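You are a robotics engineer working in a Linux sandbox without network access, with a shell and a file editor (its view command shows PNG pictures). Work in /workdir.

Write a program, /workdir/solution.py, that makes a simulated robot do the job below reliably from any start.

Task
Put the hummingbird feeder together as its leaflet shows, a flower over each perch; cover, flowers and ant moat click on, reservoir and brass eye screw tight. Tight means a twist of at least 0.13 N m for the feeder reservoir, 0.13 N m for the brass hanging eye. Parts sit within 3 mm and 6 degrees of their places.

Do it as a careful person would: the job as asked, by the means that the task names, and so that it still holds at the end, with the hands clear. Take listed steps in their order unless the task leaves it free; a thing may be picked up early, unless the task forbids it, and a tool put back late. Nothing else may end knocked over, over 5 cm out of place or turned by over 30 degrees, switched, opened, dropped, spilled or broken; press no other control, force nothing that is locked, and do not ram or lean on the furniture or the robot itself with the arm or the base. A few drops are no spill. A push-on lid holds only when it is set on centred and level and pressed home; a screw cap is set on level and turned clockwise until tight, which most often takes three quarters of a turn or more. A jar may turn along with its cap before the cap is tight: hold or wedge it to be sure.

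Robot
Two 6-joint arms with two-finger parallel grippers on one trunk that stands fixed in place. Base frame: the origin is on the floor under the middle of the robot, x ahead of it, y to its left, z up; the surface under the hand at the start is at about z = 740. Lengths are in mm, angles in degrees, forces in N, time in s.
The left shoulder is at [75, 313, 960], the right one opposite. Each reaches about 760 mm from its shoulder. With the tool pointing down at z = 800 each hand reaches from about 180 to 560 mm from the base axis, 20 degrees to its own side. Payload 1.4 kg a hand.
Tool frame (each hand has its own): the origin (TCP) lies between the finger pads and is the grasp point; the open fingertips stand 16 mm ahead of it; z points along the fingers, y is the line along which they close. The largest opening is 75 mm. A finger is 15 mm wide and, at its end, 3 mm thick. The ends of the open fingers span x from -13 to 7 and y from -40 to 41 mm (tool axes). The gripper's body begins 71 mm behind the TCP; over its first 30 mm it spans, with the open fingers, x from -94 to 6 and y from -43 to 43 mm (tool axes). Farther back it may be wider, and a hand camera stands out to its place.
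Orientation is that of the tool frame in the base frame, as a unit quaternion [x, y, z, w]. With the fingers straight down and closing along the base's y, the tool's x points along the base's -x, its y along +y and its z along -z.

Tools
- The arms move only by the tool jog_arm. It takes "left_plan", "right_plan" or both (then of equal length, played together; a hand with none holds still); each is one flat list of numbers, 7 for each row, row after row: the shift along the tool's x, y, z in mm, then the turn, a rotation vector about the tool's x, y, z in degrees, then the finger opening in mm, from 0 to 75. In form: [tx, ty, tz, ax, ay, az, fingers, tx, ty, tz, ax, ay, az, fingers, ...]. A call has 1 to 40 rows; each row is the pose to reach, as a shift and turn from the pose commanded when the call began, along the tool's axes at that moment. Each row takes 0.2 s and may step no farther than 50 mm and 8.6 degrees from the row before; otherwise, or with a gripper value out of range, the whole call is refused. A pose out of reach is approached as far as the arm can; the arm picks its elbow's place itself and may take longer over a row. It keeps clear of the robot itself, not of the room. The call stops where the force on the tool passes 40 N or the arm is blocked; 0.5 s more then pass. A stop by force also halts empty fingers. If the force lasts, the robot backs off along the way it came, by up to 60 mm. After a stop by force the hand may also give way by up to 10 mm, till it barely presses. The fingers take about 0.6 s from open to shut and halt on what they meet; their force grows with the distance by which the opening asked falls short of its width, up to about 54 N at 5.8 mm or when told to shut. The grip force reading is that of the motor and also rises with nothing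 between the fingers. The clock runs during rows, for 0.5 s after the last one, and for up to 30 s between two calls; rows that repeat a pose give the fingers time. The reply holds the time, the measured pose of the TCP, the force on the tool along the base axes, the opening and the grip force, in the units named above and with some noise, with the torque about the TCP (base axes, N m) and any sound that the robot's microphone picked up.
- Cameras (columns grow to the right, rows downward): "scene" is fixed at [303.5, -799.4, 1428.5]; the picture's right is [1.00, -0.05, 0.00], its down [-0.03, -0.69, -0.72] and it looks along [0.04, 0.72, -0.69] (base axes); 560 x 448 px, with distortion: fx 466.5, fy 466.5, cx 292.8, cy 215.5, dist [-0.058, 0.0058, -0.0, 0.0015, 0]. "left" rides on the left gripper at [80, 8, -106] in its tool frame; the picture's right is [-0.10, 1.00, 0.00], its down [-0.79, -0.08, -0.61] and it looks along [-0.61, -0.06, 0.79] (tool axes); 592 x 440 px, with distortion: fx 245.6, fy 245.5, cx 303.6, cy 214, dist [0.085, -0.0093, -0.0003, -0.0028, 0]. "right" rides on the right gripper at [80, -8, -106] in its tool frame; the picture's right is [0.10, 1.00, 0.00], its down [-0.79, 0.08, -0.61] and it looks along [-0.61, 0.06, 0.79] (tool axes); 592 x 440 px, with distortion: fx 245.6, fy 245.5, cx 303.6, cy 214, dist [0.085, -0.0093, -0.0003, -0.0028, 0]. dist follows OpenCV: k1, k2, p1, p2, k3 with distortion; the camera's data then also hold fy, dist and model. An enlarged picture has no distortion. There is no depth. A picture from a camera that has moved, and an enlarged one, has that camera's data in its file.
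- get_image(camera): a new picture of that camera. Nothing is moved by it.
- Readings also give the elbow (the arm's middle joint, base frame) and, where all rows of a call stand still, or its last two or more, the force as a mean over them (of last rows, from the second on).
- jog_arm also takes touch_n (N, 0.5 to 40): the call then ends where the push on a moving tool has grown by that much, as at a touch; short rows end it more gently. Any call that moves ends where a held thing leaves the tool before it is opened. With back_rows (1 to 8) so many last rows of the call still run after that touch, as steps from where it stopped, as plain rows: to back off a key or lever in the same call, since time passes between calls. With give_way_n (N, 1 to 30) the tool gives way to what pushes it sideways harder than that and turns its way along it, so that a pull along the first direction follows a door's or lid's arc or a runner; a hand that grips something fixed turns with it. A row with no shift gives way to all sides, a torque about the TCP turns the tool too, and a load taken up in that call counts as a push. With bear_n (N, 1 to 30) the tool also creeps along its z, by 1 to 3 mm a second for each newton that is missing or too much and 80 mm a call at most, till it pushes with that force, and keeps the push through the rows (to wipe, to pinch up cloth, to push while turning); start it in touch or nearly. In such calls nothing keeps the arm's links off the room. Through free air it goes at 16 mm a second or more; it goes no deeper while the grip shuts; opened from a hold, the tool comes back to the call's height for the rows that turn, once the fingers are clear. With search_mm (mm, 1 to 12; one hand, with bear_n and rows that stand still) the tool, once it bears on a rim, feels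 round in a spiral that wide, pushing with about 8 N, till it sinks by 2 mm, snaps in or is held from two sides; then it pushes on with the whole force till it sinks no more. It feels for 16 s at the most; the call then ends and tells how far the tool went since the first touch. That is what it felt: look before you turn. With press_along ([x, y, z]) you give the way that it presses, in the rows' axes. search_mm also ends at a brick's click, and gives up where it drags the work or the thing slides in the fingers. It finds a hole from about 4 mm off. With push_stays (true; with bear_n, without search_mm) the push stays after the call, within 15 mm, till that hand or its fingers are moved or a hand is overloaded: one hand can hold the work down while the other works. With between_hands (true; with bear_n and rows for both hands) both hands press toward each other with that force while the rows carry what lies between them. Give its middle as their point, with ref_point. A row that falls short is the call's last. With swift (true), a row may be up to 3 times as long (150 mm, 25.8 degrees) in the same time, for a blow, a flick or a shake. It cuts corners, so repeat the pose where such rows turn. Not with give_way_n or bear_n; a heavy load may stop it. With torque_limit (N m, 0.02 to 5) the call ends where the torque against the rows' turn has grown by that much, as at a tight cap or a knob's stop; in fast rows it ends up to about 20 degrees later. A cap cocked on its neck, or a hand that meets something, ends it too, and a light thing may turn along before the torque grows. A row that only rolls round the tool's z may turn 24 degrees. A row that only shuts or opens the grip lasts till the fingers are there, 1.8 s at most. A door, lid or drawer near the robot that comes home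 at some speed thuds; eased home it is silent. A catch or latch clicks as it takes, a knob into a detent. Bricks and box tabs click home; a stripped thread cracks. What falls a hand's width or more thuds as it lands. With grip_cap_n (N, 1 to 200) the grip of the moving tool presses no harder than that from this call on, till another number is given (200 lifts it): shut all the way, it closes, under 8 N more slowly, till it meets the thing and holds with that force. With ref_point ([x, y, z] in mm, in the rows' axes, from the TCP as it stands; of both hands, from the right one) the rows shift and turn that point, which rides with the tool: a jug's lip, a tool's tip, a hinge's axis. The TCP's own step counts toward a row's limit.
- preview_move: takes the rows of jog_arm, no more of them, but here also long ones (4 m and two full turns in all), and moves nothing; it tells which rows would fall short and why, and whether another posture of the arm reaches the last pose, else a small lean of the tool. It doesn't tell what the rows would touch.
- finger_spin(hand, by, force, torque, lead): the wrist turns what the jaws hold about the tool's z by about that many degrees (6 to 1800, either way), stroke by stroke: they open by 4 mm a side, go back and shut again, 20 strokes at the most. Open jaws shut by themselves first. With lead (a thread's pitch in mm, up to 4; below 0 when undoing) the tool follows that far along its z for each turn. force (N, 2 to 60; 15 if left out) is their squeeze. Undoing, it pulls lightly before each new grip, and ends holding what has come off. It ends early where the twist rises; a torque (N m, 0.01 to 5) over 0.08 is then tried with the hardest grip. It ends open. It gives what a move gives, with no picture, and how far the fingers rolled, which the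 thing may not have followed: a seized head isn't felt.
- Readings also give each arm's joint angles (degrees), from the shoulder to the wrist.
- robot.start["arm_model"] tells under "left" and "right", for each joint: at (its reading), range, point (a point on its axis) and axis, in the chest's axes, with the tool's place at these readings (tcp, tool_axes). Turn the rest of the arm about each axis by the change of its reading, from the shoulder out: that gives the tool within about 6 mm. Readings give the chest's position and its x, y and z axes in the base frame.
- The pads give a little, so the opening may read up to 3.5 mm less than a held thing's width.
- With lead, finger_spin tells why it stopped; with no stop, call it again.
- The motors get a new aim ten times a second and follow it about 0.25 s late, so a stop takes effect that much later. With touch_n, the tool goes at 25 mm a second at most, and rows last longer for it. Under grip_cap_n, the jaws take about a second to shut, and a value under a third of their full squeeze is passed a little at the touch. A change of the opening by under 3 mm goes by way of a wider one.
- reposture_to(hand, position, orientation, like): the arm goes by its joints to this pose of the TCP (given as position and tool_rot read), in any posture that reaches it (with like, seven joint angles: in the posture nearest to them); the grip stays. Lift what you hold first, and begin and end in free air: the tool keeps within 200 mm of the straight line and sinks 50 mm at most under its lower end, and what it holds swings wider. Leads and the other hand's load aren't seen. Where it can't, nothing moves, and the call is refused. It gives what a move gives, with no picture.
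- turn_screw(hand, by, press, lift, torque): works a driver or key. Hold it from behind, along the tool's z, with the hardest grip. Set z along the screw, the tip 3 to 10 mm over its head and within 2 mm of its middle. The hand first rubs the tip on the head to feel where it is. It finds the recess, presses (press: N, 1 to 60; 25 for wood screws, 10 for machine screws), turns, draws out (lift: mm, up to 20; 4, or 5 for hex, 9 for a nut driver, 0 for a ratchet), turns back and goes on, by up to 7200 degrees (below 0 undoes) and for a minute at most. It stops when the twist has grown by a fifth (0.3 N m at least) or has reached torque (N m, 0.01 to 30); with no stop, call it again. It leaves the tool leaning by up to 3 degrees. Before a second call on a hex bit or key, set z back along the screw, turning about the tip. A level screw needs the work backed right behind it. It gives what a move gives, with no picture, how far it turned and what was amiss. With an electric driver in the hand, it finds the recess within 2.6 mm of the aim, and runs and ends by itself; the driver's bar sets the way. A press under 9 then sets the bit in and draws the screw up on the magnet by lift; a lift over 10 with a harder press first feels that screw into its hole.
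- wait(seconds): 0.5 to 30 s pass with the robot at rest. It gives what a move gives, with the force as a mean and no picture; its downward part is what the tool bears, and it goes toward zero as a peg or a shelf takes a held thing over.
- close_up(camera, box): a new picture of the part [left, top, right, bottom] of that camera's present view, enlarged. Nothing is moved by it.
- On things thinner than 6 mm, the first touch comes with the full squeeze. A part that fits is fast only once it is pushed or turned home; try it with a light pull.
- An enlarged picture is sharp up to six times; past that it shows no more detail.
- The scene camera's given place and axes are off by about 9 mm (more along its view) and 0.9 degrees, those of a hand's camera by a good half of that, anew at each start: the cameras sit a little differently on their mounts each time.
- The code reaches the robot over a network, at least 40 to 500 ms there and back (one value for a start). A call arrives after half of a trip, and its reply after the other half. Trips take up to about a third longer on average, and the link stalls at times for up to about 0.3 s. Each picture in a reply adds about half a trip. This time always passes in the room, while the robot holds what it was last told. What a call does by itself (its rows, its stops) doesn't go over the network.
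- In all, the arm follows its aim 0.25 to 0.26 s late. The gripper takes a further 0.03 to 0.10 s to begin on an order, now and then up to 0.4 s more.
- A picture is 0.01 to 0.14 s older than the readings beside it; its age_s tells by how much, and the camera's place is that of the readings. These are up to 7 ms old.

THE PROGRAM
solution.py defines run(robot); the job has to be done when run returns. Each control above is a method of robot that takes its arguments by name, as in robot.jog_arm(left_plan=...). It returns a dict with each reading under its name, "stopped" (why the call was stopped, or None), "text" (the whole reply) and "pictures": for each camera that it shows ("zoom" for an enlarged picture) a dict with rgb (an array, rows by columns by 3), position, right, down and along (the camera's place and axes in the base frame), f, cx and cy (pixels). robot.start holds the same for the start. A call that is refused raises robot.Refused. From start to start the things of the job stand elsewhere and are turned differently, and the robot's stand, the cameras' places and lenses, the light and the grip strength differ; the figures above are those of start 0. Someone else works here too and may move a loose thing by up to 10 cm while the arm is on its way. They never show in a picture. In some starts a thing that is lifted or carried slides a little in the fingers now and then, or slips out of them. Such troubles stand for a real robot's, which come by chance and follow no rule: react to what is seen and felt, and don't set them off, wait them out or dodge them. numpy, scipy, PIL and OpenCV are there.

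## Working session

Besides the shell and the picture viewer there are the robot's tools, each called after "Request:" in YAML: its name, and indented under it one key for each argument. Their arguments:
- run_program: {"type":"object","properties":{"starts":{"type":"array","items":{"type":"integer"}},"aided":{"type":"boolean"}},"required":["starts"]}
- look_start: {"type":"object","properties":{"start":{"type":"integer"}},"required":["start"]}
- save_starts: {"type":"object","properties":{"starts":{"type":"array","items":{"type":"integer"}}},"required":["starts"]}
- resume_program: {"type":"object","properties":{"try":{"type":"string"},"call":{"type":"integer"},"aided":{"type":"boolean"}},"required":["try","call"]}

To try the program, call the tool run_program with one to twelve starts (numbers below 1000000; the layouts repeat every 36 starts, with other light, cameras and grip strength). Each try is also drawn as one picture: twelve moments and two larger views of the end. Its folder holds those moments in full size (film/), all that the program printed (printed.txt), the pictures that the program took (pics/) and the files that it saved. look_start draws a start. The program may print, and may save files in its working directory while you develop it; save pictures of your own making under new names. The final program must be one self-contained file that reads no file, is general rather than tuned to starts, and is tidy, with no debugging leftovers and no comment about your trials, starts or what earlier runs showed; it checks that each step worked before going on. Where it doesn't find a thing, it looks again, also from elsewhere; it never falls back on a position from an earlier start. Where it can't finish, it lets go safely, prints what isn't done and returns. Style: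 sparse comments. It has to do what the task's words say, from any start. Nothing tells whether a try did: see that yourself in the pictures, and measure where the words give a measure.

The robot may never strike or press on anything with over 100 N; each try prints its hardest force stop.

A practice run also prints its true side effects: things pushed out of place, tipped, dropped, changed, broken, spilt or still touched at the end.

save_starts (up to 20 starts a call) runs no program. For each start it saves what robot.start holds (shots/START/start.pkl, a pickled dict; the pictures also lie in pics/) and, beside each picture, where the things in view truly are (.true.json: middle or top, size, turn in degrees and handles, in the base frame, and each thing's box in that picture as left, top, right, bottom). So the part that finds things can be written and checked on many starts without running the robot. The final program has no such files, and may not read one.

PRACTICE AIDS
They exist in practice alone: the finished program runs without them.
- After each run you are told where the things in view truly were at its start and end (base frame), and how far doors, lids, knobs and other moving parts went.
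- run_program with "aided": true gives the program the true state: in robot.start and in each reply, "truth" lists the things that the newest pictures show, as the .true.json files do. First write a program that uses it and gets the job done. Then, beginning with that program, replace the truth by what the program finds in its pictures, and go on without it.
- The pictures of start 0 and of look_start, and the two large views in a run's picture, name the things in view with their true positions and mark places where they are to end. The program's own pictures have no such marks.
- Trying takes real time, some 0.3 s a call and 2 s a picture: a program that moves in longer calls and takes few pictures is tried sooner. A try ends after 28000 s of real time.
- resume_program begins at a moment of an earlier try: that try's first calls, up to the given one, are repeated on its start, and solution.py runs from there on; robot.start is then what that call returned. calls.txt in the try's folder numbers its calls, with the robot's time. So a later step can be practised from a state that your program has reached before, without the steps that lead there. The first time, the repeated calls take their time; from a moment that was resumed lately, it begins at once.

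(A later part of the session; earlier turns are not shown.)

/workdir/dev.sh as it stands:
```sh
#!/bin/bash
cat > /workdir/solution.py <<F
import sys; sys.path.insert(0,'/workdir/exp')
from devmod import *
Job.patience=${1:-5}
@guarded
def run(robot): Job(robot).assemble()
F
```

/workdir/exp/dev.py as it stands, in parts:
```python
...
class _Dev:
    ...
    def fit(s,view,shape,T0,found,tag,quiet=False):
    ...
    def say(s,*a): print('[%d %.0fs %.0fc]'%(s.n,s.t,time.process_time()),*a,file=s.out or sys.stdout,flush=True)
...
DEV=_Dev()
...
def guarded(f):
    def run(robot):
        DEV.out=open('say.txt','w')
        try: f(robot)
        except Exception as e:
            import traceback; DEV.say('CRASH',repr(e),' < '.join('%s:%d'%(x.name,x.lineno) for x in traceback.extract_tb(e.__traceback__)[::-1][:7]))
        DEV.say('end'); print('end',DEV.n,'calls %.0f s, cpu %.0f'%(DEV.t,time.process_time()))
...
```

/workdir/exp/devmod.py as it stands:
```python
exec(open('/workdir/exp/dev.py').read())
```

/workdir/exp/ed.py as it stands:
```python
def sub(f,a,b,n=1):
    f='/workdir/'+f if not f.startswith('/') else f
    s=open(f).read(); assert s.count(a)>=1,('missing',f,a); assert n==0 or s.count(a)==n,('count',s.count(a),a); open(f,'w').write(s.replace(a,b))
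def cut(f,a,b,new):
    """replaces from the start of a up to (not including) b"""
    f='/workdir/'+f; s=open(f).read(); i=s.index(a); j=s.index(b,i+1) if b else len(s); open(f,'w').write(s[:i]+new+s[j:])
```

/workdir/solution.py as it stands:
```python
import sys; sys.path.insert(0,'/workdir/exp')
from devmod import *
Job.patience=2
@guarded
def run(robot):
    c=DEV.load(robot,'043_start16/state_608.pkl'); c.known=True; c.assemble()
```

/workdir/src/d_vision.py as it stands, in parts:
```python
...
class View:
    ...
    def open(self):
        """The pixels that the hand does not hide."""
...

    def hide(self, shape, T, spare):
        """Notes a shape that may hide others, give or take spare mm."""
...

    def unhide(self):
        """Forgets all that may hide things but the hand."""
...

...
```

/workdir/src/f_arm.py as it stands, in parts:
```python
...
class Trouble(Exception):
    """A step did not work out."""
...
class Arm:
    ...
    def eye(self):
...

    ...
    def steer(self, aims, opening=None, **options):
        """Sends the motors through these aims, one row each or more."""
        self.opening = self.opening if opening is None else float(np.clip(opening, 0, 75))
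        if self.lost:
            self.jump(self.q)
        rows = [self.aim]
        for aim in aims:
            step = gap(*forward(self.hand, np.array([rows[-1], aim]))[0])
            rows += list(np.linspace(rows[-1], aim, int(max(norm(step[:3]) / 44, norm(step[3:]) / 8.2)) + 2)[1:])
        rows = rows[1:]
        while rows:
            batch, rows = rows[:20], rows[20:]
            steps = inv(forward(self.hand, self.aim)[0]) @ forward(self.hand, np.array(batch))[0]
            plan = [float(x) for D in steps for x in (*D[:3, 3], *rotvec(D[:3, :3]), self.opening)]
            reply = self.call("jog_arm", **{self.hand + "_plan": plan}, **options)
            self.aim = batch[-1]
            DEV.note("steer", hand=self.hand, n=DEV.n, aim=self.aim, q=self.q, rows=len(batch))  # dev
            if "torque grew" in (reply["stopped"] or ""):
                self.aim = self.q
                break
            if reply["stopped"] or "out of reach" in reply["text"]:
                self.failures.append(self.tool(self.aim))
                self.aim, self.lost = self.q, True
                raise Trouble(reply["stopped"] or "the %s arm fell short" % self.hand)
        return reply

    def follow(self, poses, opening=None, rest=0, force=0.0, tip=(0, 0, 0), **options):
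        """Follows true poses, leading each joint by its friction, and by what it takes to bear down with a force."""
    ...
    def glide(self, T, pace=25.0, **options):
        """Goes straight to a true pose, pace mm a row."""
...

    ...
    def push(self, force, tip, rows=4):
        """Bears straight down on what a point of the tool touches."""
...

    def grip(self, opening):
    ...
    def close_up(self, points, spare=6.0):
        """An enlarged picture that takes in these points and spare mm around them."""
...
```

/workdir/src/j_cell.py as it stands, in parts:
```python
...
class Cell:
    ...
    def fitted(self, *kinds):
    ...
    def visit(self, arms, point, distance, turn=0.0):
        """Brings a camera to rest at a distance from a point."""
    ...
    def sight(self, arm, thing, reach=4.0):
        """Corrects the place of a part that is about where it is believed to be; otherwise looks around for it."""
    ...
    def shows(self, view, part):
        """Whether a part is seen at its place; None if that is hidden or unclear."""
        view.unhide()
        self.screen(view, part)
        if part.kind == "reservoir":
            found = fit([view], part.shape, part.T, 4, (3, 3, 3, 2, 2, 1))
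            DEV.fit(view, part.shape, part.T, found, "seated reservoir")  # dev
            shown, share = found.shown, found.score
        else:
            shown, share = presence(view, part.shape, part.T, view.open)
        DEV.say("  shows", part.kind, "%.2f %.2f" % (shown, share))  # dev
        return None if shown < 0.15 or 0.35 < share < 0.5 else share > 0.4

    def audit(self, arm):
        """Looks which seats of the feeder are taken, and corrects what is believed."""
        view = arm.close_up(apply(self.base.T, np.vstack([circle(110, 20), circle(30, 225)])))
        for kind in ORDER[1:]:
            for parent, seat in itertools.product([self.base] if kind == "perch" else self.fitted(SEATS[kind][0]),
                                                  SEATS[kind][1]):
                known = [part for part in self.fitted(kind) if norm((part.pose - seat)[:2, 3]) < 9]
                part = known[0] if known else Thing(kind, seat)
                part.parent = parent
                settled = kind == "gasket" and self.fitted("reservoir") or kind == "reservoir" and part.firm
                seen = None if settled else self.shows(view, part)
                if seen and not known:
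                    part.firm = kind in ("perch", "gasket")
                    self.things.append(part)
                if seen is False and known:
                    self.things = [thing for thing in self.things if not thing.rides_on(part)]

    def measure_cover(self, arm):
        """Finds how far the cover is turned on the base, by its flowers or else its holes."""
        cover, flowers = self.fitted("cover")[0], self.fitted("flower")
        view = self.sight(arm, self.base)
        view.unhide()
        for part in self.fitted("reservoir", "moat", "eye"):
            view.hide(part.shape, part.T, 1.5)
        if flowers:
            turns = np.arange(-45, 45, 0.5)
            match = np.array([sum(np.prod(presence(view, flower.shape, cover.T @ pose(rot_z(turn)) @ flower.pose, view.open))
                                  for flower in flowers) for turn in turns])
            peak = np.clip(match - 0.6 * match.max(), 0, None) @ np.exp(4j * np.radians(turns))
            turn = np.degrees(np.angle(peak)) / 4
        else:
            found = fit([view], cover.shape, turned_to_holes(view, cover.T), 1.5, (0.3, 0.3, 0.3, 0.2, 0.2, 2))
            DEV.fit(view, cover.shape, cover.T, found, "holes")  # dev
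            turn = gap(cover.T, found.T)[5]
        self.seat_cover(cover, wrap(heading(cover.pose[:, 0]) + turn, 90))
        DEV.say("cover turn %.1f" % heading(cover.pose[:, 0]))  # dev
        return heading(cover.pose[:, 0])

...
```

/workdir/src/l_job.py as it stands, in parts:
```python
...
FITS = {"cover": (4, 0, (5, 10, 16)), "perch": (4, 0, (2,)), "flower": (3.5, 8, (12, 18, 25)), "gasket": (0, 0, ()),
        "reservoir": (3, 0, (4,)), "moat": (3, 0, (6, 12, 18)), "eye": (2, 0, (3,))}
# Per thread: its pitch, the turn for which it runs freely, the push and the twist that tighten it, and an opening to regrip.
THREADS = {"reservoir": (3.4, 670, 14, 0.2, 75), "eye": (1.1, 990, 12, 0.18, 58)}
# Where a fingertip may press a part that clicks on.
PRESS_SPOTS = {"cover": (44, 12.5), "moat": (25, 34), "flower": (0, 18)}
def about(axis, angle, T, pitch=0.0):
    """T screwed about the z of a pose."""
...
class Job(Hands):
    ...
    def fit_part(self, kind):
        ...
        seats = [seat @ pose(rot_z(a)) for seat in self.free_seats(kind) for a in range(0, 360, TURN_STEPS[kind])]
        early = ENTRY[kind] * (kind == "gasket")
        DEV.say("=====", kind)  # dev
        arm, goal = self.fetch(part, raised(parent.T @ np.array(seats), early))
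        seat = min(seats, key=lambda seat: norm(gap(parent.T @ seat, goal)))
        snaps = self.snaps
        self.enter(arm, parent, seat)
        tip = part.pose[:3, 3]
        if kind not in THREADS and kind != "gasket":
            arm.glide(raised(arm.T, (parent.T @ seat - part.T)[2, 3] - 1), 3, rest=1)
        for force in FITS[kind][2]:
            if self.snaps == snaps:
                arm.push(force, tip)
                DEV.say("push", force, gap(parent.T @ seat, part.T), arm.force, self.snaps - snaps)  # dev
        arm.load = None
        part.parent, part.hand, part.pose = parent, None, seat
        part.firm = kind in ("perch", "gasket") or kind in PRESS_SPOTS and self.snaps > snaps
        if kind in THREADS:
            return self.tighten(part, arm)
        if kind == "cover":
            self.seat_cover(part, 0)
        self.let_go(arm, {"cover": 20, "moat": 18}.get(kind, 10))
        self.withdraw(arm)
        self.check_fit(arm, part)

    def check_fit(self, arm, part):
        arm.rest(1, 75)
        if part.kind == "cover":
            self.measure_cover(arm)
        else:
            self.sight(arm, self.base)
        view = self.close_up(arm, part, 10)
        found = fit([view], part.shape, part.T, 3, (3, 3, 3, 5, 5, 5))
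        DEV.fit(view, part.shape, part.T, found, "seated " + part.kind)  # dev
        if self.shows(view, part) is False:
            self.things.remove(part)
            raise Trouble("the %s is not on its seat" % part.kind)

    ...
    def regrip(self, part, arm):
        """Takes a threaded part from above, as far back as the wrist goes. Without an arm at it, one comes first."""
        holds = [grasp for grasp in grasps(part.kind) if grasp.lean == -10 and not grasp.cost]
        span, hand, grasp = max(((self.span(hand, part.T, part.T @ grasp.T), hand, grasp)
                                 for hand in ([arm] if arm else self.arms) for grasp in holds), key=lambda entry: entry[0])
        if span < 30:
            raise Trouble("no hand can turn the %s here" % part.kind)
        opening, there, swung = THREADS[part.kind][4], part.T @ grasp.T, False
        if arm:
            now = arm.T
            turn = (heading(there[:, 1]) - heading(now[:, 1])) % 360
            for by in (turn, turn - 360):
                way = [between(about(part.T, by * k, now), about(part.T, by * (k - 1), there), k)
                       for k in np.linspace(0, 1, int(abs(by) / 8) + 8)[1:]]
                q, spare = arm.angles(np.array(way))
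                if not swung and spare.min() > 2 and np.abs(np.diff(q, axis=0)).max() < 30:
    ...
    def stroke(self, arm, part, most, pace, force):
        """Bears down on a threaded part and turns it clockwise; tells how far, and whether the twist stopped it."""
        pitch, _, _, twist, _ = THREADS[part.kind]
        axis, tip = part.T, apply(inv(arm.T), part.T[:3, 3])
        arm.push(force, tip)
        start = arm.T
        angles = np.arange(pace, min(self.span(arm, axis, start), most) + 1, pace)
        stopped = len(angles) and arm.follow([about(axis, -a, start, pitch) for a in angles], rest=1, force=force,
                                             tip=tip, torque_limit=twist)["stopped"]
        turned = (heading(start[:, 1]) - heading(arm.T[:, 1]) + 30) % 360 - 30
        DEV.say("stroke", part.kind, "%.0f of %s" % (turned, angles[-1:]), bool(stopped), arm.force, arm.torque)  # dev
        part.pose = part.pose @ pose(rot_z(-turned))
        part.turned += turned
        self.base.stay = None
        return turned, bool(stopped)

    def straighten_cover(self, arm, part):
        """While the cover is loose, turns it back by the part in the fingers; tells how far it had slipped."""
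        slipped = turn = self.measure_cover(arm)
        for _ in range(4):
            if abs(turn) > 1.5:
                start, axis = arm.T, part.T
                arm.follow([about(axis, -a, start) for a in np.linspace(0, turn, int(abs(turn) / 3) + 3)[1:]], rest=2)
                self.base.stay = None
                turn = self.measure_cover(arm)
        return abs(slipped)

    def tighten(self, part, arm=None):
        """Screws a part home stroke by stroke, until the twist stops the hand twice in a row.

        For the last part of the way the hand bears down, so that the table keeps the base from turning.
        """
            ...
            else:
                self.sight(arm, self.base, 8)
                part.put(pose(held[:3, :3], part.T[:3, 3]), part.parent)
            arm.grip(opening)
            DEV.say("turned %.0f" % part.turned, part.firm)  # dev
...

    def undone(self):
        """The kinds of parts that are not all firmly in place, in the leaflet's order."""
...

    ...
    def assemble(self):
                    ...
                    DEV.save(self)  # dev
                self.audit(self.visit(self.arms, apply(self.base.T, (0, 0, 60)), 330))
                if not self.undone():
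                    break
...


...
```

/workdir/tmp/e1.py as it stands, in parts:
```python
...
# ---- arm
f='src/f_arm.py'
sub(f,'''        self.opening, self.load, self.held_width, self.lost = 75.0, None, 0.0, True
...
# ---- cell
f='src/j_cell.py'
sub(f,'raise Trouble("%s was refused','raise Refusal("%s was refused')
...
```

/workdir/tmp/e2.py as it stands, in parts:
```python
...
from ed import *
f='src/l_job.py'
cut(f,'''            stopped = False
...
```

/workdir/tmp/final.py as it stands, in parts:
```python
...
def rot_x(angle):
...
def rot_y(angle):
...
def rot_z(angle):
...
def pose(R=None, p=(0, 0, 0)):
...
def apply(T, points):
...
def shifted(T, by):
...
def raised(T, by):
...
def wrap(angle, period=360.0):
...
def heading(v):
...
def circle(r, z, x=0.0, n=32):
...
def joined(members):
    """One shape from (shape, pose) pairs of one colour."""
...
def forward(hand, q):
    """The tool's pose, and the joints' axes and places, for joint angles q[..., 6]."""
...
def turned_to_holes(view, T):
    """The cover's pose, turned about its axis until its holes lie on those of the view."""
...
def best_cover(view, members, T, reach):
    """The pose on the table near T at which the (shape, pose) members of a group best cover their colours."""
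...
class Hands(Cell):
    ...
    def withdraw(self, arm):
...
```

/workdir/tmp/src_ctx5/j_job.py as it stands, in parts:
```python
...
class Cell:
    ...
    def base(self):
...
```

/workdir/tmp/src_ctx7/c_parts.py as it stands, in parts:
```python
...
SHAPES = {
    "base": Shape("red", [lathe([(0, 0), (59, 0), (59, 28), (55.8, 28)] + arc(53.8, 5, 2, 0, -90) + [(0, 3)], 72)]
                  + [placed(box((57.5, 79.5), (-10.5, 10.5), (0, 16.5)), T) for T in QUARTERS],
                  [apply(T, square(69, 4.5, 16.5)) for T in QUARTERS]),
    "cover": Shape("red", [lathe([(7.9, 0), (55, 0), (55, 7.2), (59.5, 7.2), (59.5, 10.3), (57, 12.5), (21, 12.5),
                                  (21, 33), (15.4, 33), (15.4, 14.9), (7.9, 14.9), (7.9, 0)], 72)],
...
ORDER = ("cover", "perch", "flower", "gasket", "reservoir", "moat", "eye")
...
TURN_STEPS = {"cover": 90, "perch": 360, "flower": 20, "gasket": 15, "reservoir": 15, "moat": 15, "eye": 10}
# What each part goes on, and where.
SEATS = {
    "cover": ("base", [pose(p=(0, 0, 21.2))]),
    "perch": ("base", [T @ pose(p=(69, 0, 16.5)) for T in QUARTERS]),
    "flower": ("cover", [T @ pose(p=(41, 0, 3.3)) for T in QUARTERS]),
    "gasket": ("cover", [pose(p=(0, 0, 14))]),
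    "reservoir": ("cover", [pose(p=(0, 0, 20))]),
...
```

```bash
cd /workdir; cat > tmp/e3.py <<'E'
import sys; sys.path.insert(0,'/workdir/exp')
from ed import *
f='src/f_arm.py'
cut(f,'''            step = gap(*forward(self.hand, np.array([rows[-1], aim]))[0])''','''        rows = rows[1:]''','''            way = forward(self.hand, np.linspace(rows[-1], aim, 7))[0]
            steps = norm(np.reshape([gap(a, b) for a, b in zip(way, way[1:])], (-1, 2, 3)), axis=2)
            rows += list(np.linspace(rows[-1], aim, int(6 * (steps / (44, 8.2)).max()) + 2)[1:])
''')
f='src/j_cell.py'
sub(f,'else share > 0.4','else bool(share > 0.4)')
cut(f,'''        view = arm.close_up(apply(self.base.T, np.vstack(''','''        for kind in ORDER[1:]''','''        self.sight(arm, self.base, 8)
        view = arm.close_up(apply(self.base.T, np.vstack([circle(110, 20), circle(30, 225)])))
''')
cut(f,'''    def measure_cover''',None,'''    def turn_of(self, view, parts):
        """How far a ring of parts on the feeder is turned from where it is believed to be."""
        T, ring = self.base.T, joined([(part.shape, inv(self.base.T) @ part.T) for part in parts])
        found = fit([view], ring, best_cover(view, [(ring, np.eye(4))], T, 5), 2, (3, 3, 1, 0.5, 0.5, 4))
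        DEV.fit(view, ring, T, found, "ring " + parts[0].kind)  # dev
        return gap(T, found.T)[5]

    def measure_cover(self, arm):
        """Finds how far the cover is turned on the base, by its flowers and the perches or else by its holes."""
        cover, flowers = self.fitted("cover")[0], self.fitted("flower")
        view = self.sight(arm, self.base)
        view.unhide()
        if flowers:
            view = arm.close_up(apply(self.base.T, circle(110, 20)))
            for part in self.fitted("reservoir", "moat"):
                view.hide(part.shape, part.T, 1.5)
            turn = self.turn_of(view, flowers)
            view.hide(cover.shape, cover.T, 1.0)
            turn -= self.turn_of(view, self.fitted("perch"))
        else:
            found = fit([view], cover.shape, turned_to_holes(view, cover.T), 1.5, (0.3, 0.3, 0.3, 0.2, 0.2, 2))
            DEV.fit(view, cover.shape, cover.T, found, "holes")  # dev
            turn = gap(cover.T, found.T)[5]
        self.seat_cover(cover, wrap(heading(cover.pose[:, 0]) + turn, 90))
        DEV.say("cover turn %.1f" % heading(cover.pose[:, 0]))  # dev
        return heading(cover.pose[:, 0])

    def seat_cover(self, cover, turn):
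        cover.parent, cover.hand, cover.pose = self.base, None, pose(rot_z(turn), SEATS["cover"][1][0][:3, 3])
        self.base.shape = joined([(SHAPES["base"], np.eye(4)), (cover.shape, cover.pose)])
''')
f='src/c_parts.py'
sub(f,'''# What each part goes on, and where.
''','''# Screwing tends to drag the cover clockwise, so it goes on turned this far the other way.
COVER_LEAD = 1.5
# What each part goes on, and where.
''')
sub(f,'[pose(p=(0, 0, 21.2))]','[pose(rot_z(COVER_LEAD), (0, 0, 21.2))]')
f='src/l_job.py'
cut(f,'''        "reservoir": (3, 0, (4,))''','# Where a fingertip','''        "reservoir": (3, 0, ()), "moat": (3, 0, (6, 12, 18)), "eye": (2, 0, ())}
# A thread's pitch, its whole turn, the push and the twist that tighten it, and the opening between strokes.
Thread = collections.namedtuple("Thread", "pitch turn force twist opening")
THREADS = {"reservoir": Thread(3.4, 735, 14, 0.2, 75), "eye": Thread(1.1, 1065, 14, 0.18, 58)}
''')
cut(f,'''        if kind not in THREADS and kind != "gasket":''','''        for force in FITS''','''        if kind != "gasket":
            left = THREADS[kind].pitch * THREADS[kind].turn / 360 if kind in THREADS else 0
            arm.glide(raised(arm.T, (parent.T @ seat - part.T)[2, 3] + left - 1), 3, rest=1)
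            DEV.say("down", gap(parent.T @ seat, part.T), arm.force)  # dev
        if kind in THREADS:
            self.base.put(shifted(self.base.T, (part.T - parent.T @ seat)[:3, 3] * (1, 1, 0)))
''')
sub(f,'self.seat_cover(part, 0)','self.seat_cover(part, COVER_LEAD)')
sub(f,'''        found = fit([view], part.shape, part.T, 3, (3, 3, 3, 5, 5, 5))
        DEV.fit(view, part.shape, part.T, found, "seated " + part.kind)  # dev
''','''        DEV.fit(view, part.shape, part.T, fit([view], part.shape, part.T, 3, (3, 3, 3, 5, 5, 5)), "seated " + part.kind)  # dev
''')
sub(f,'''if grasp.lean == -10 and not grasp.cost]''','''if grasp.lean == -10 and not grasp.cost]
        holds = [grasp for grasp in holds if grasp.width == min(hold.width for hold in holds)]''')
sub(f,'THREADS[part.kind][4], part.T @ grasp.T, False','THREADS[part.kind].opening, part.T @ grasp.T, False')
sub(f,'pitch, _, _, twist, _ = THREADS[part.kind]','pitch, twist = THREADS[part.kind].pitch, THREADS[part.kind].twist')
cut(f,'''    def straighten_cover''','''    def undone''','''    def straighten_cover(self, arm, reservoir):
        """By the tight reservoir in the fingers, pries the cover loose, turns it back and clicks it on again."""
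        start, axis, snaps = arm.T, reservoir.T, self.snaps
        tip, edge = apply(inv(start), axis[:3, 3]), self.base.T @ pose(p=(0, 59, 0))
        for tilt in (1.5, 3, 4.5):
            if not self.popped:
                arm.follow([edge @ pose(rot_x(-tilt)) @ inv(edge) @ start], rest=2, force=12, tip=tip)
                DEV.say("pry", tilt, gap(start, arm.T), arm.force, self.popped)  # dev
        arm.glide(raised(arm.T, 2), 1)
        arm.glide(raised(start, 3), 1, rest=1)
        for _ in range(3):
            self.base.stay = None
            turn = self.measure_cover(arm)
            if self.popped and abs(turn) > 1.5:
                arm.follow([about(reservoir.T, -a, arm.T) for a in np.linspace(0, turn, int(abs(turn) / 2) + 3)[1:]], rest=2)
        arm.glide(raised(arm.T, start[2, 3] - arm.T[2, 3] - 1), 1.5, rest=1)
        for force in (5, 10):
            if self.popped:
                arm.push(force, tip)
        arm.push(0, tip, 2)
        DEV.say("straightened", self.popped, self.snaps - snaps)  # dev

    def tighten(self, part, arm=None):
        """Screws a part home stroke by stroke, until the twist keeps stopping the hand.

        While the thread runs freely the hand is light, so as not to lever the cover off, and it only nudges the eye round.
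        For the rest of the way it bears down, so that the table keeps the base from turning.
        """
        arm, thread, stops = arm or self.regrip(part, None), THREADS[part.kind], 0
        for _ in range(14):
            free = thread.turn - 60 - part.turned
            loosely = free > 15 and part.turned > 60 and arm.width < 10
            if loosely:
                arm.grip(arm.width + 5)
            if free < 15 or self.stroke(arm, part, free, 7, 0 if loosely else 2)[1] and not loosely:
                force, stopped = thread.force + np.clip(-free / 30 - 5, 0, 10), True
                while stopped and not part.firm:
                    turned, stopped = self.stroke(arm, part, 130, 3 if stops == 0 else 2, force)
                    stops = stopped * (1 + stops * (turned < 12))
                    part.firm = stops >= (2 if part.turned > thread.turn - 25 else 5)
            arm.push(0, (0, 0, 0), 2)
            held = part.T
            self.sight(arm, self.base, 8)
            part.put(pose(held[:3, :3], part.T[:3, 3]), part.parent)
            for _ in range(2 * (part.firm and part.kind == "reservoir")):
                if abs(self.measure_cover(arm)) < 3.5 - DEV.pry:
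                    break
                self.straighten_cover(arm, part)
                DEV.pry = 0  # dev
            arm.grip(thread.opening)
            DEV.say("turned %.0f" % part.turned, part.firm)  # dev
            if part.firm or self.popped:
                return self.withdraw(arm)
            arm = self.regrip(part, arm)
        raise Trouble("the %s does not come tight" % part.kind)

''')
sub(f,'''                self.audit(self.visit(self.arms, apply(self.base.T, (0, 0, 60)), 330))
''','''                for turn in (-75, 75):
                    self.audit(self.visit(self.arms, apply(self.base.T, (0, 0, 60)), 330, turn))
                DEV.say("final cover", self.measure_cover(self.working))  # dev
''')
sub('exp/dev.py','''        DEV.out=open('say.txt','w')
''','''        DEV.out=open('say.txt','w'); DEV.pry=4*(int(robot.start['left_position'][0]*10)%3==0); DEV.say('pry',DEV.pry)
''')
E
python3 tmp/e3.py; ./dev.sh 5; sed -n '/def fit_part/,/def check_fit/p' src/l_job.py; python3 -c "
import sys; sys.path.insert(0,'exp')
from devmod import *
print('ok')"; python3 -m pyflakes --version 2>&1 | head -1; cat tmp/p2.py
```

```text
    def fit_part(self, kind):
        """Takes a loose part of a kind, puts it on a free seat and checks that it sits there."""
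        if not self.loose(kind):
            raise Trouble("no loose %s is in sight" % kind)
        part = min(self.loose(kind), key=lambda part: norm(part.middle - self.base.middle))
        parent = next(thing for thing in self.things if thing.kind == SEATS[kind][0])
        seats = [seat @ pose(rot_z(a)) for seat in self.free_seats(kind) for a in range(0, 360, TURN_STEPS[kind])]
        early = ENTRY[kind] * (kind == "gasket")
        DEV.say("=====", kind)  # dev
        arm, goal = self.fetch(part, raised(parent.T @ np.array(seats), early))
        seat = min(seats, key=lambda seat: norm(gap(parent.T @ seat, goal)))
        snaps = self.snaps
        self.enter(arm, parent, seat)
        tip = part.pose[:3, 3]
        if kind != "gasket":
            left = THREADS[kind].pitch * THREADS[kind].turn / 360 if kind in THREADS else 0
            arm.glide(raised(arm.T, (parent.T @ seat - part.T)[2, 3] + left - 1), 3, rest=1)
            DEV.say("down", gap(parent.T @ seat, part.T), arm.force)  # dev
        if kind in THREADS:
            self.base.put(shifted(self.base.T, (part.T - parent.T @ seat)[:3, 3] * (1, 1, 0)))
        for force in FITS[kind][2]:
            if self.snaps == snaps:
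                arm.push(force, tip)
                DEV.say("push", force, gap(parent.T @ seat, part.T), arm.force, self.snaps - snaps)  # dev
        arm.load = None
        part.parent, part.hand, part.pose = parent, None, seat
        part.firm = kind in ("perch", "gasket") or kind in PRESS_SPOTS and self.snaps > snaps
        if kind in THREADS:
            return self.tighten(part, arm)
        if kind == "cover":
            self.seat_cover(part, COVER_LEAD)
        self.let_go(arm, {"cover": 20, "moat": 18}.get(kind, 10))
        self.withdraw(arm)
        self.check_fit(arm, part)

    def check_fit(self, arm, part):
ok
python3.13: No module named pyflakes
import sys; sys.path.insert(0,'/workdir/exp')
from lays import *
class R: start=pickle.load(open('/workdir/shots/0/start.pkl','rb')); Refused=KeyError
class Tb:
    def __init__(s,things): s.edge=min([t.middle[0]-t.shape.radius for t in things if t.shape])-15
    def margin(s,p): return np.minimum(p[...,0]-s.edge,640-np.abs(p[...,1]))
class Sim(Job):
    def examine(s,t): t.examined=True
    def fetch(s,part,goals):
        for _ in range(6):
            p,via=s.plan(part,goals); s.moves+=1; s.worst=max(s.worst,angle_between((p.goal@p.grasp.T)[:3,2],-UP)*(not via))
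            if not via: s.part=part; return p.arm,p.goal
            T=p.goal
            if part.kind=='perch' and T[2,2]>.8: T=shifted(resting('perch',RESTS['perch'][0],heading(T[:,0])),np.r_[apply(T,part.shape.middle)[:2],0])
            part.put(T)
        raise Trouble('loop')
    def set_down(s,arm,goal): s.part.put(goal)
    def enter(s,arm,parent,seat): raise StopIteration((parent,seat))
    def fit_part(s,kind):
        try: Job.fit_part(s,kind)
        except StopIteration as e:
            p=s.part; p.parent,p.pose=e.args[0]; p.firm=True
            if kind=='cover': s.seat_cover(p,0)
            if kind in THREADS:
                holds=[g for g in grasps(kind) if g.lean==-10 and not g.cost]
                DEV.say('span',max(s.span(a,p.T,p.T@g.T) for a in s.arms for g in holds))
def make(n):
    c=Sim(R); ts=[]
    for t in layout(n):
        u=thing_of(t); k=u.kind
        if k=='perch' and t['tilt']>60: u.put(shifted(resting(k,RESTS[k][5],t['yaw']),np.r_[t['centre'][:2],0]))
        elif k=='perch' and t['tilt']<10: u.put(raised(shifted(resting(k,np.eye(3),t['yaw']),np.r_[t['centre'][:2],0]),t['centre'][2]-753))
        if k=='flower' and t['tilt']>40: b=[thing_of(x) for x in layout(n) if x['name']=='drying board'][0]; m=np.array(t['centre'],float); g=[b.distance(m+d)-b.distance(m-d) for d in np.eye(3)]; u.put(shifted(resting(k,RESTS[k][2],heading(g)),np.r_[t['centre'][:2],0]))
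        if k=='base': c.base.put(u.T)
        else: ts.append(u)
    for k in ORDER:
        if sum(t.kind==k for t in ts)<COUNTS[k]: print('missing',k); ts.append(Thing(k,shifted(resting(k,RESTS[k][0],0),(400+40*ORDER.index(k),560,0))))
    c.things+=ts; c.table=Tb(ts+[c.base]); c.moves=c.worst=0
    return c
if __name__=='__main__':
  for n in map(int,sys.argv[1:]):
    c=make(n); t0=time.process_time(); DEV.out=open('tmp/plan_%d.txt'%n,'w')
    try:
        while c.undone(): c.step()
    except Trouble as e: print(n,'TROUBLE',e)
    print(n,'moves',c.moves,'worst lean %.0f'%c.worst,'cpu %.0f'%(time.process_time()-t0),c.base.T[:2,3],flush=True)
```

```bash
cd /workdir; python3 - <<'E'
import sys; sys.path.insert(0,'/workdir/exp')
from ed import *
f='src/l_job.py'
sub(f,'''        start, axis, snaps = arm.T, reservoir.T, self.snaps
        tip, edge = apply(inv(start), axis[:3, 3]), self.base.T @ pose(p=(0, 59, 0))
''','''        start, tip = arm.T, apply(inv(arm.T), reservoir.foot)
        edge = pose(rot_z(heading(start[:, 1])), self.base.foot) @ pose(p=(59, 0, 0))
''')
sub(f,'pose(rot_x(-tilt))','pose(rot_y(tilt))')
sub(f,', self.popped, self.snaps - snaps)  # dev',', self.popped)  # dev')
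E
(python3 tmp/p2.py 0 3 4 5 & python3 tmp/p2.py 10 17 18 11; wait) 2>&1 | tail -12
```

```text
10 moves 16 worst lean 20 cpu 34 [315.  50.]
0 moves 18 worst lean 30 cpu 38 [365. 125.]
3 moves 16 worst lean 30 cpu 38 [315.  75.]
17 moves 23 worst lean 40 cpu 51 [440. 150.]
4 moves 17 worst lean 30 cpu 19 [415. 225.]
18 moves 15 worst lean 30 cpu 25 [392.  95.]
5 moves 17 worst lean 30 cpu 32 [390. 150.]
missing flower
11 moves 16 worst lean 10 cpu 22 [315.  75.]
```

```bash
cd /workdir; cat solution.py; ls runs | tail -3; grep -n "edge = \|rot_y(tilt)" src/l_job.py
```

```text
import sys; sys.path.insert(0,'/workdir/exp')
from devmod import *
Job.patience=5
@guarded
def run(robot): Job(robot).assemble()
043_start6
043_start7
044_start16
87:        ledge = -(parent.T @ seat)[:3, 0] * (part.kind == "perch")
268:        edge = pose(rot_z(heading(start[:, 1])), self.base.foot) @ pose(p=(59, 0, 0))
271:                arm.follow([edge @ pose(rot_y(tilt)) @ inv(edge) @ start], rest=2, force=12, tip=tip)
```

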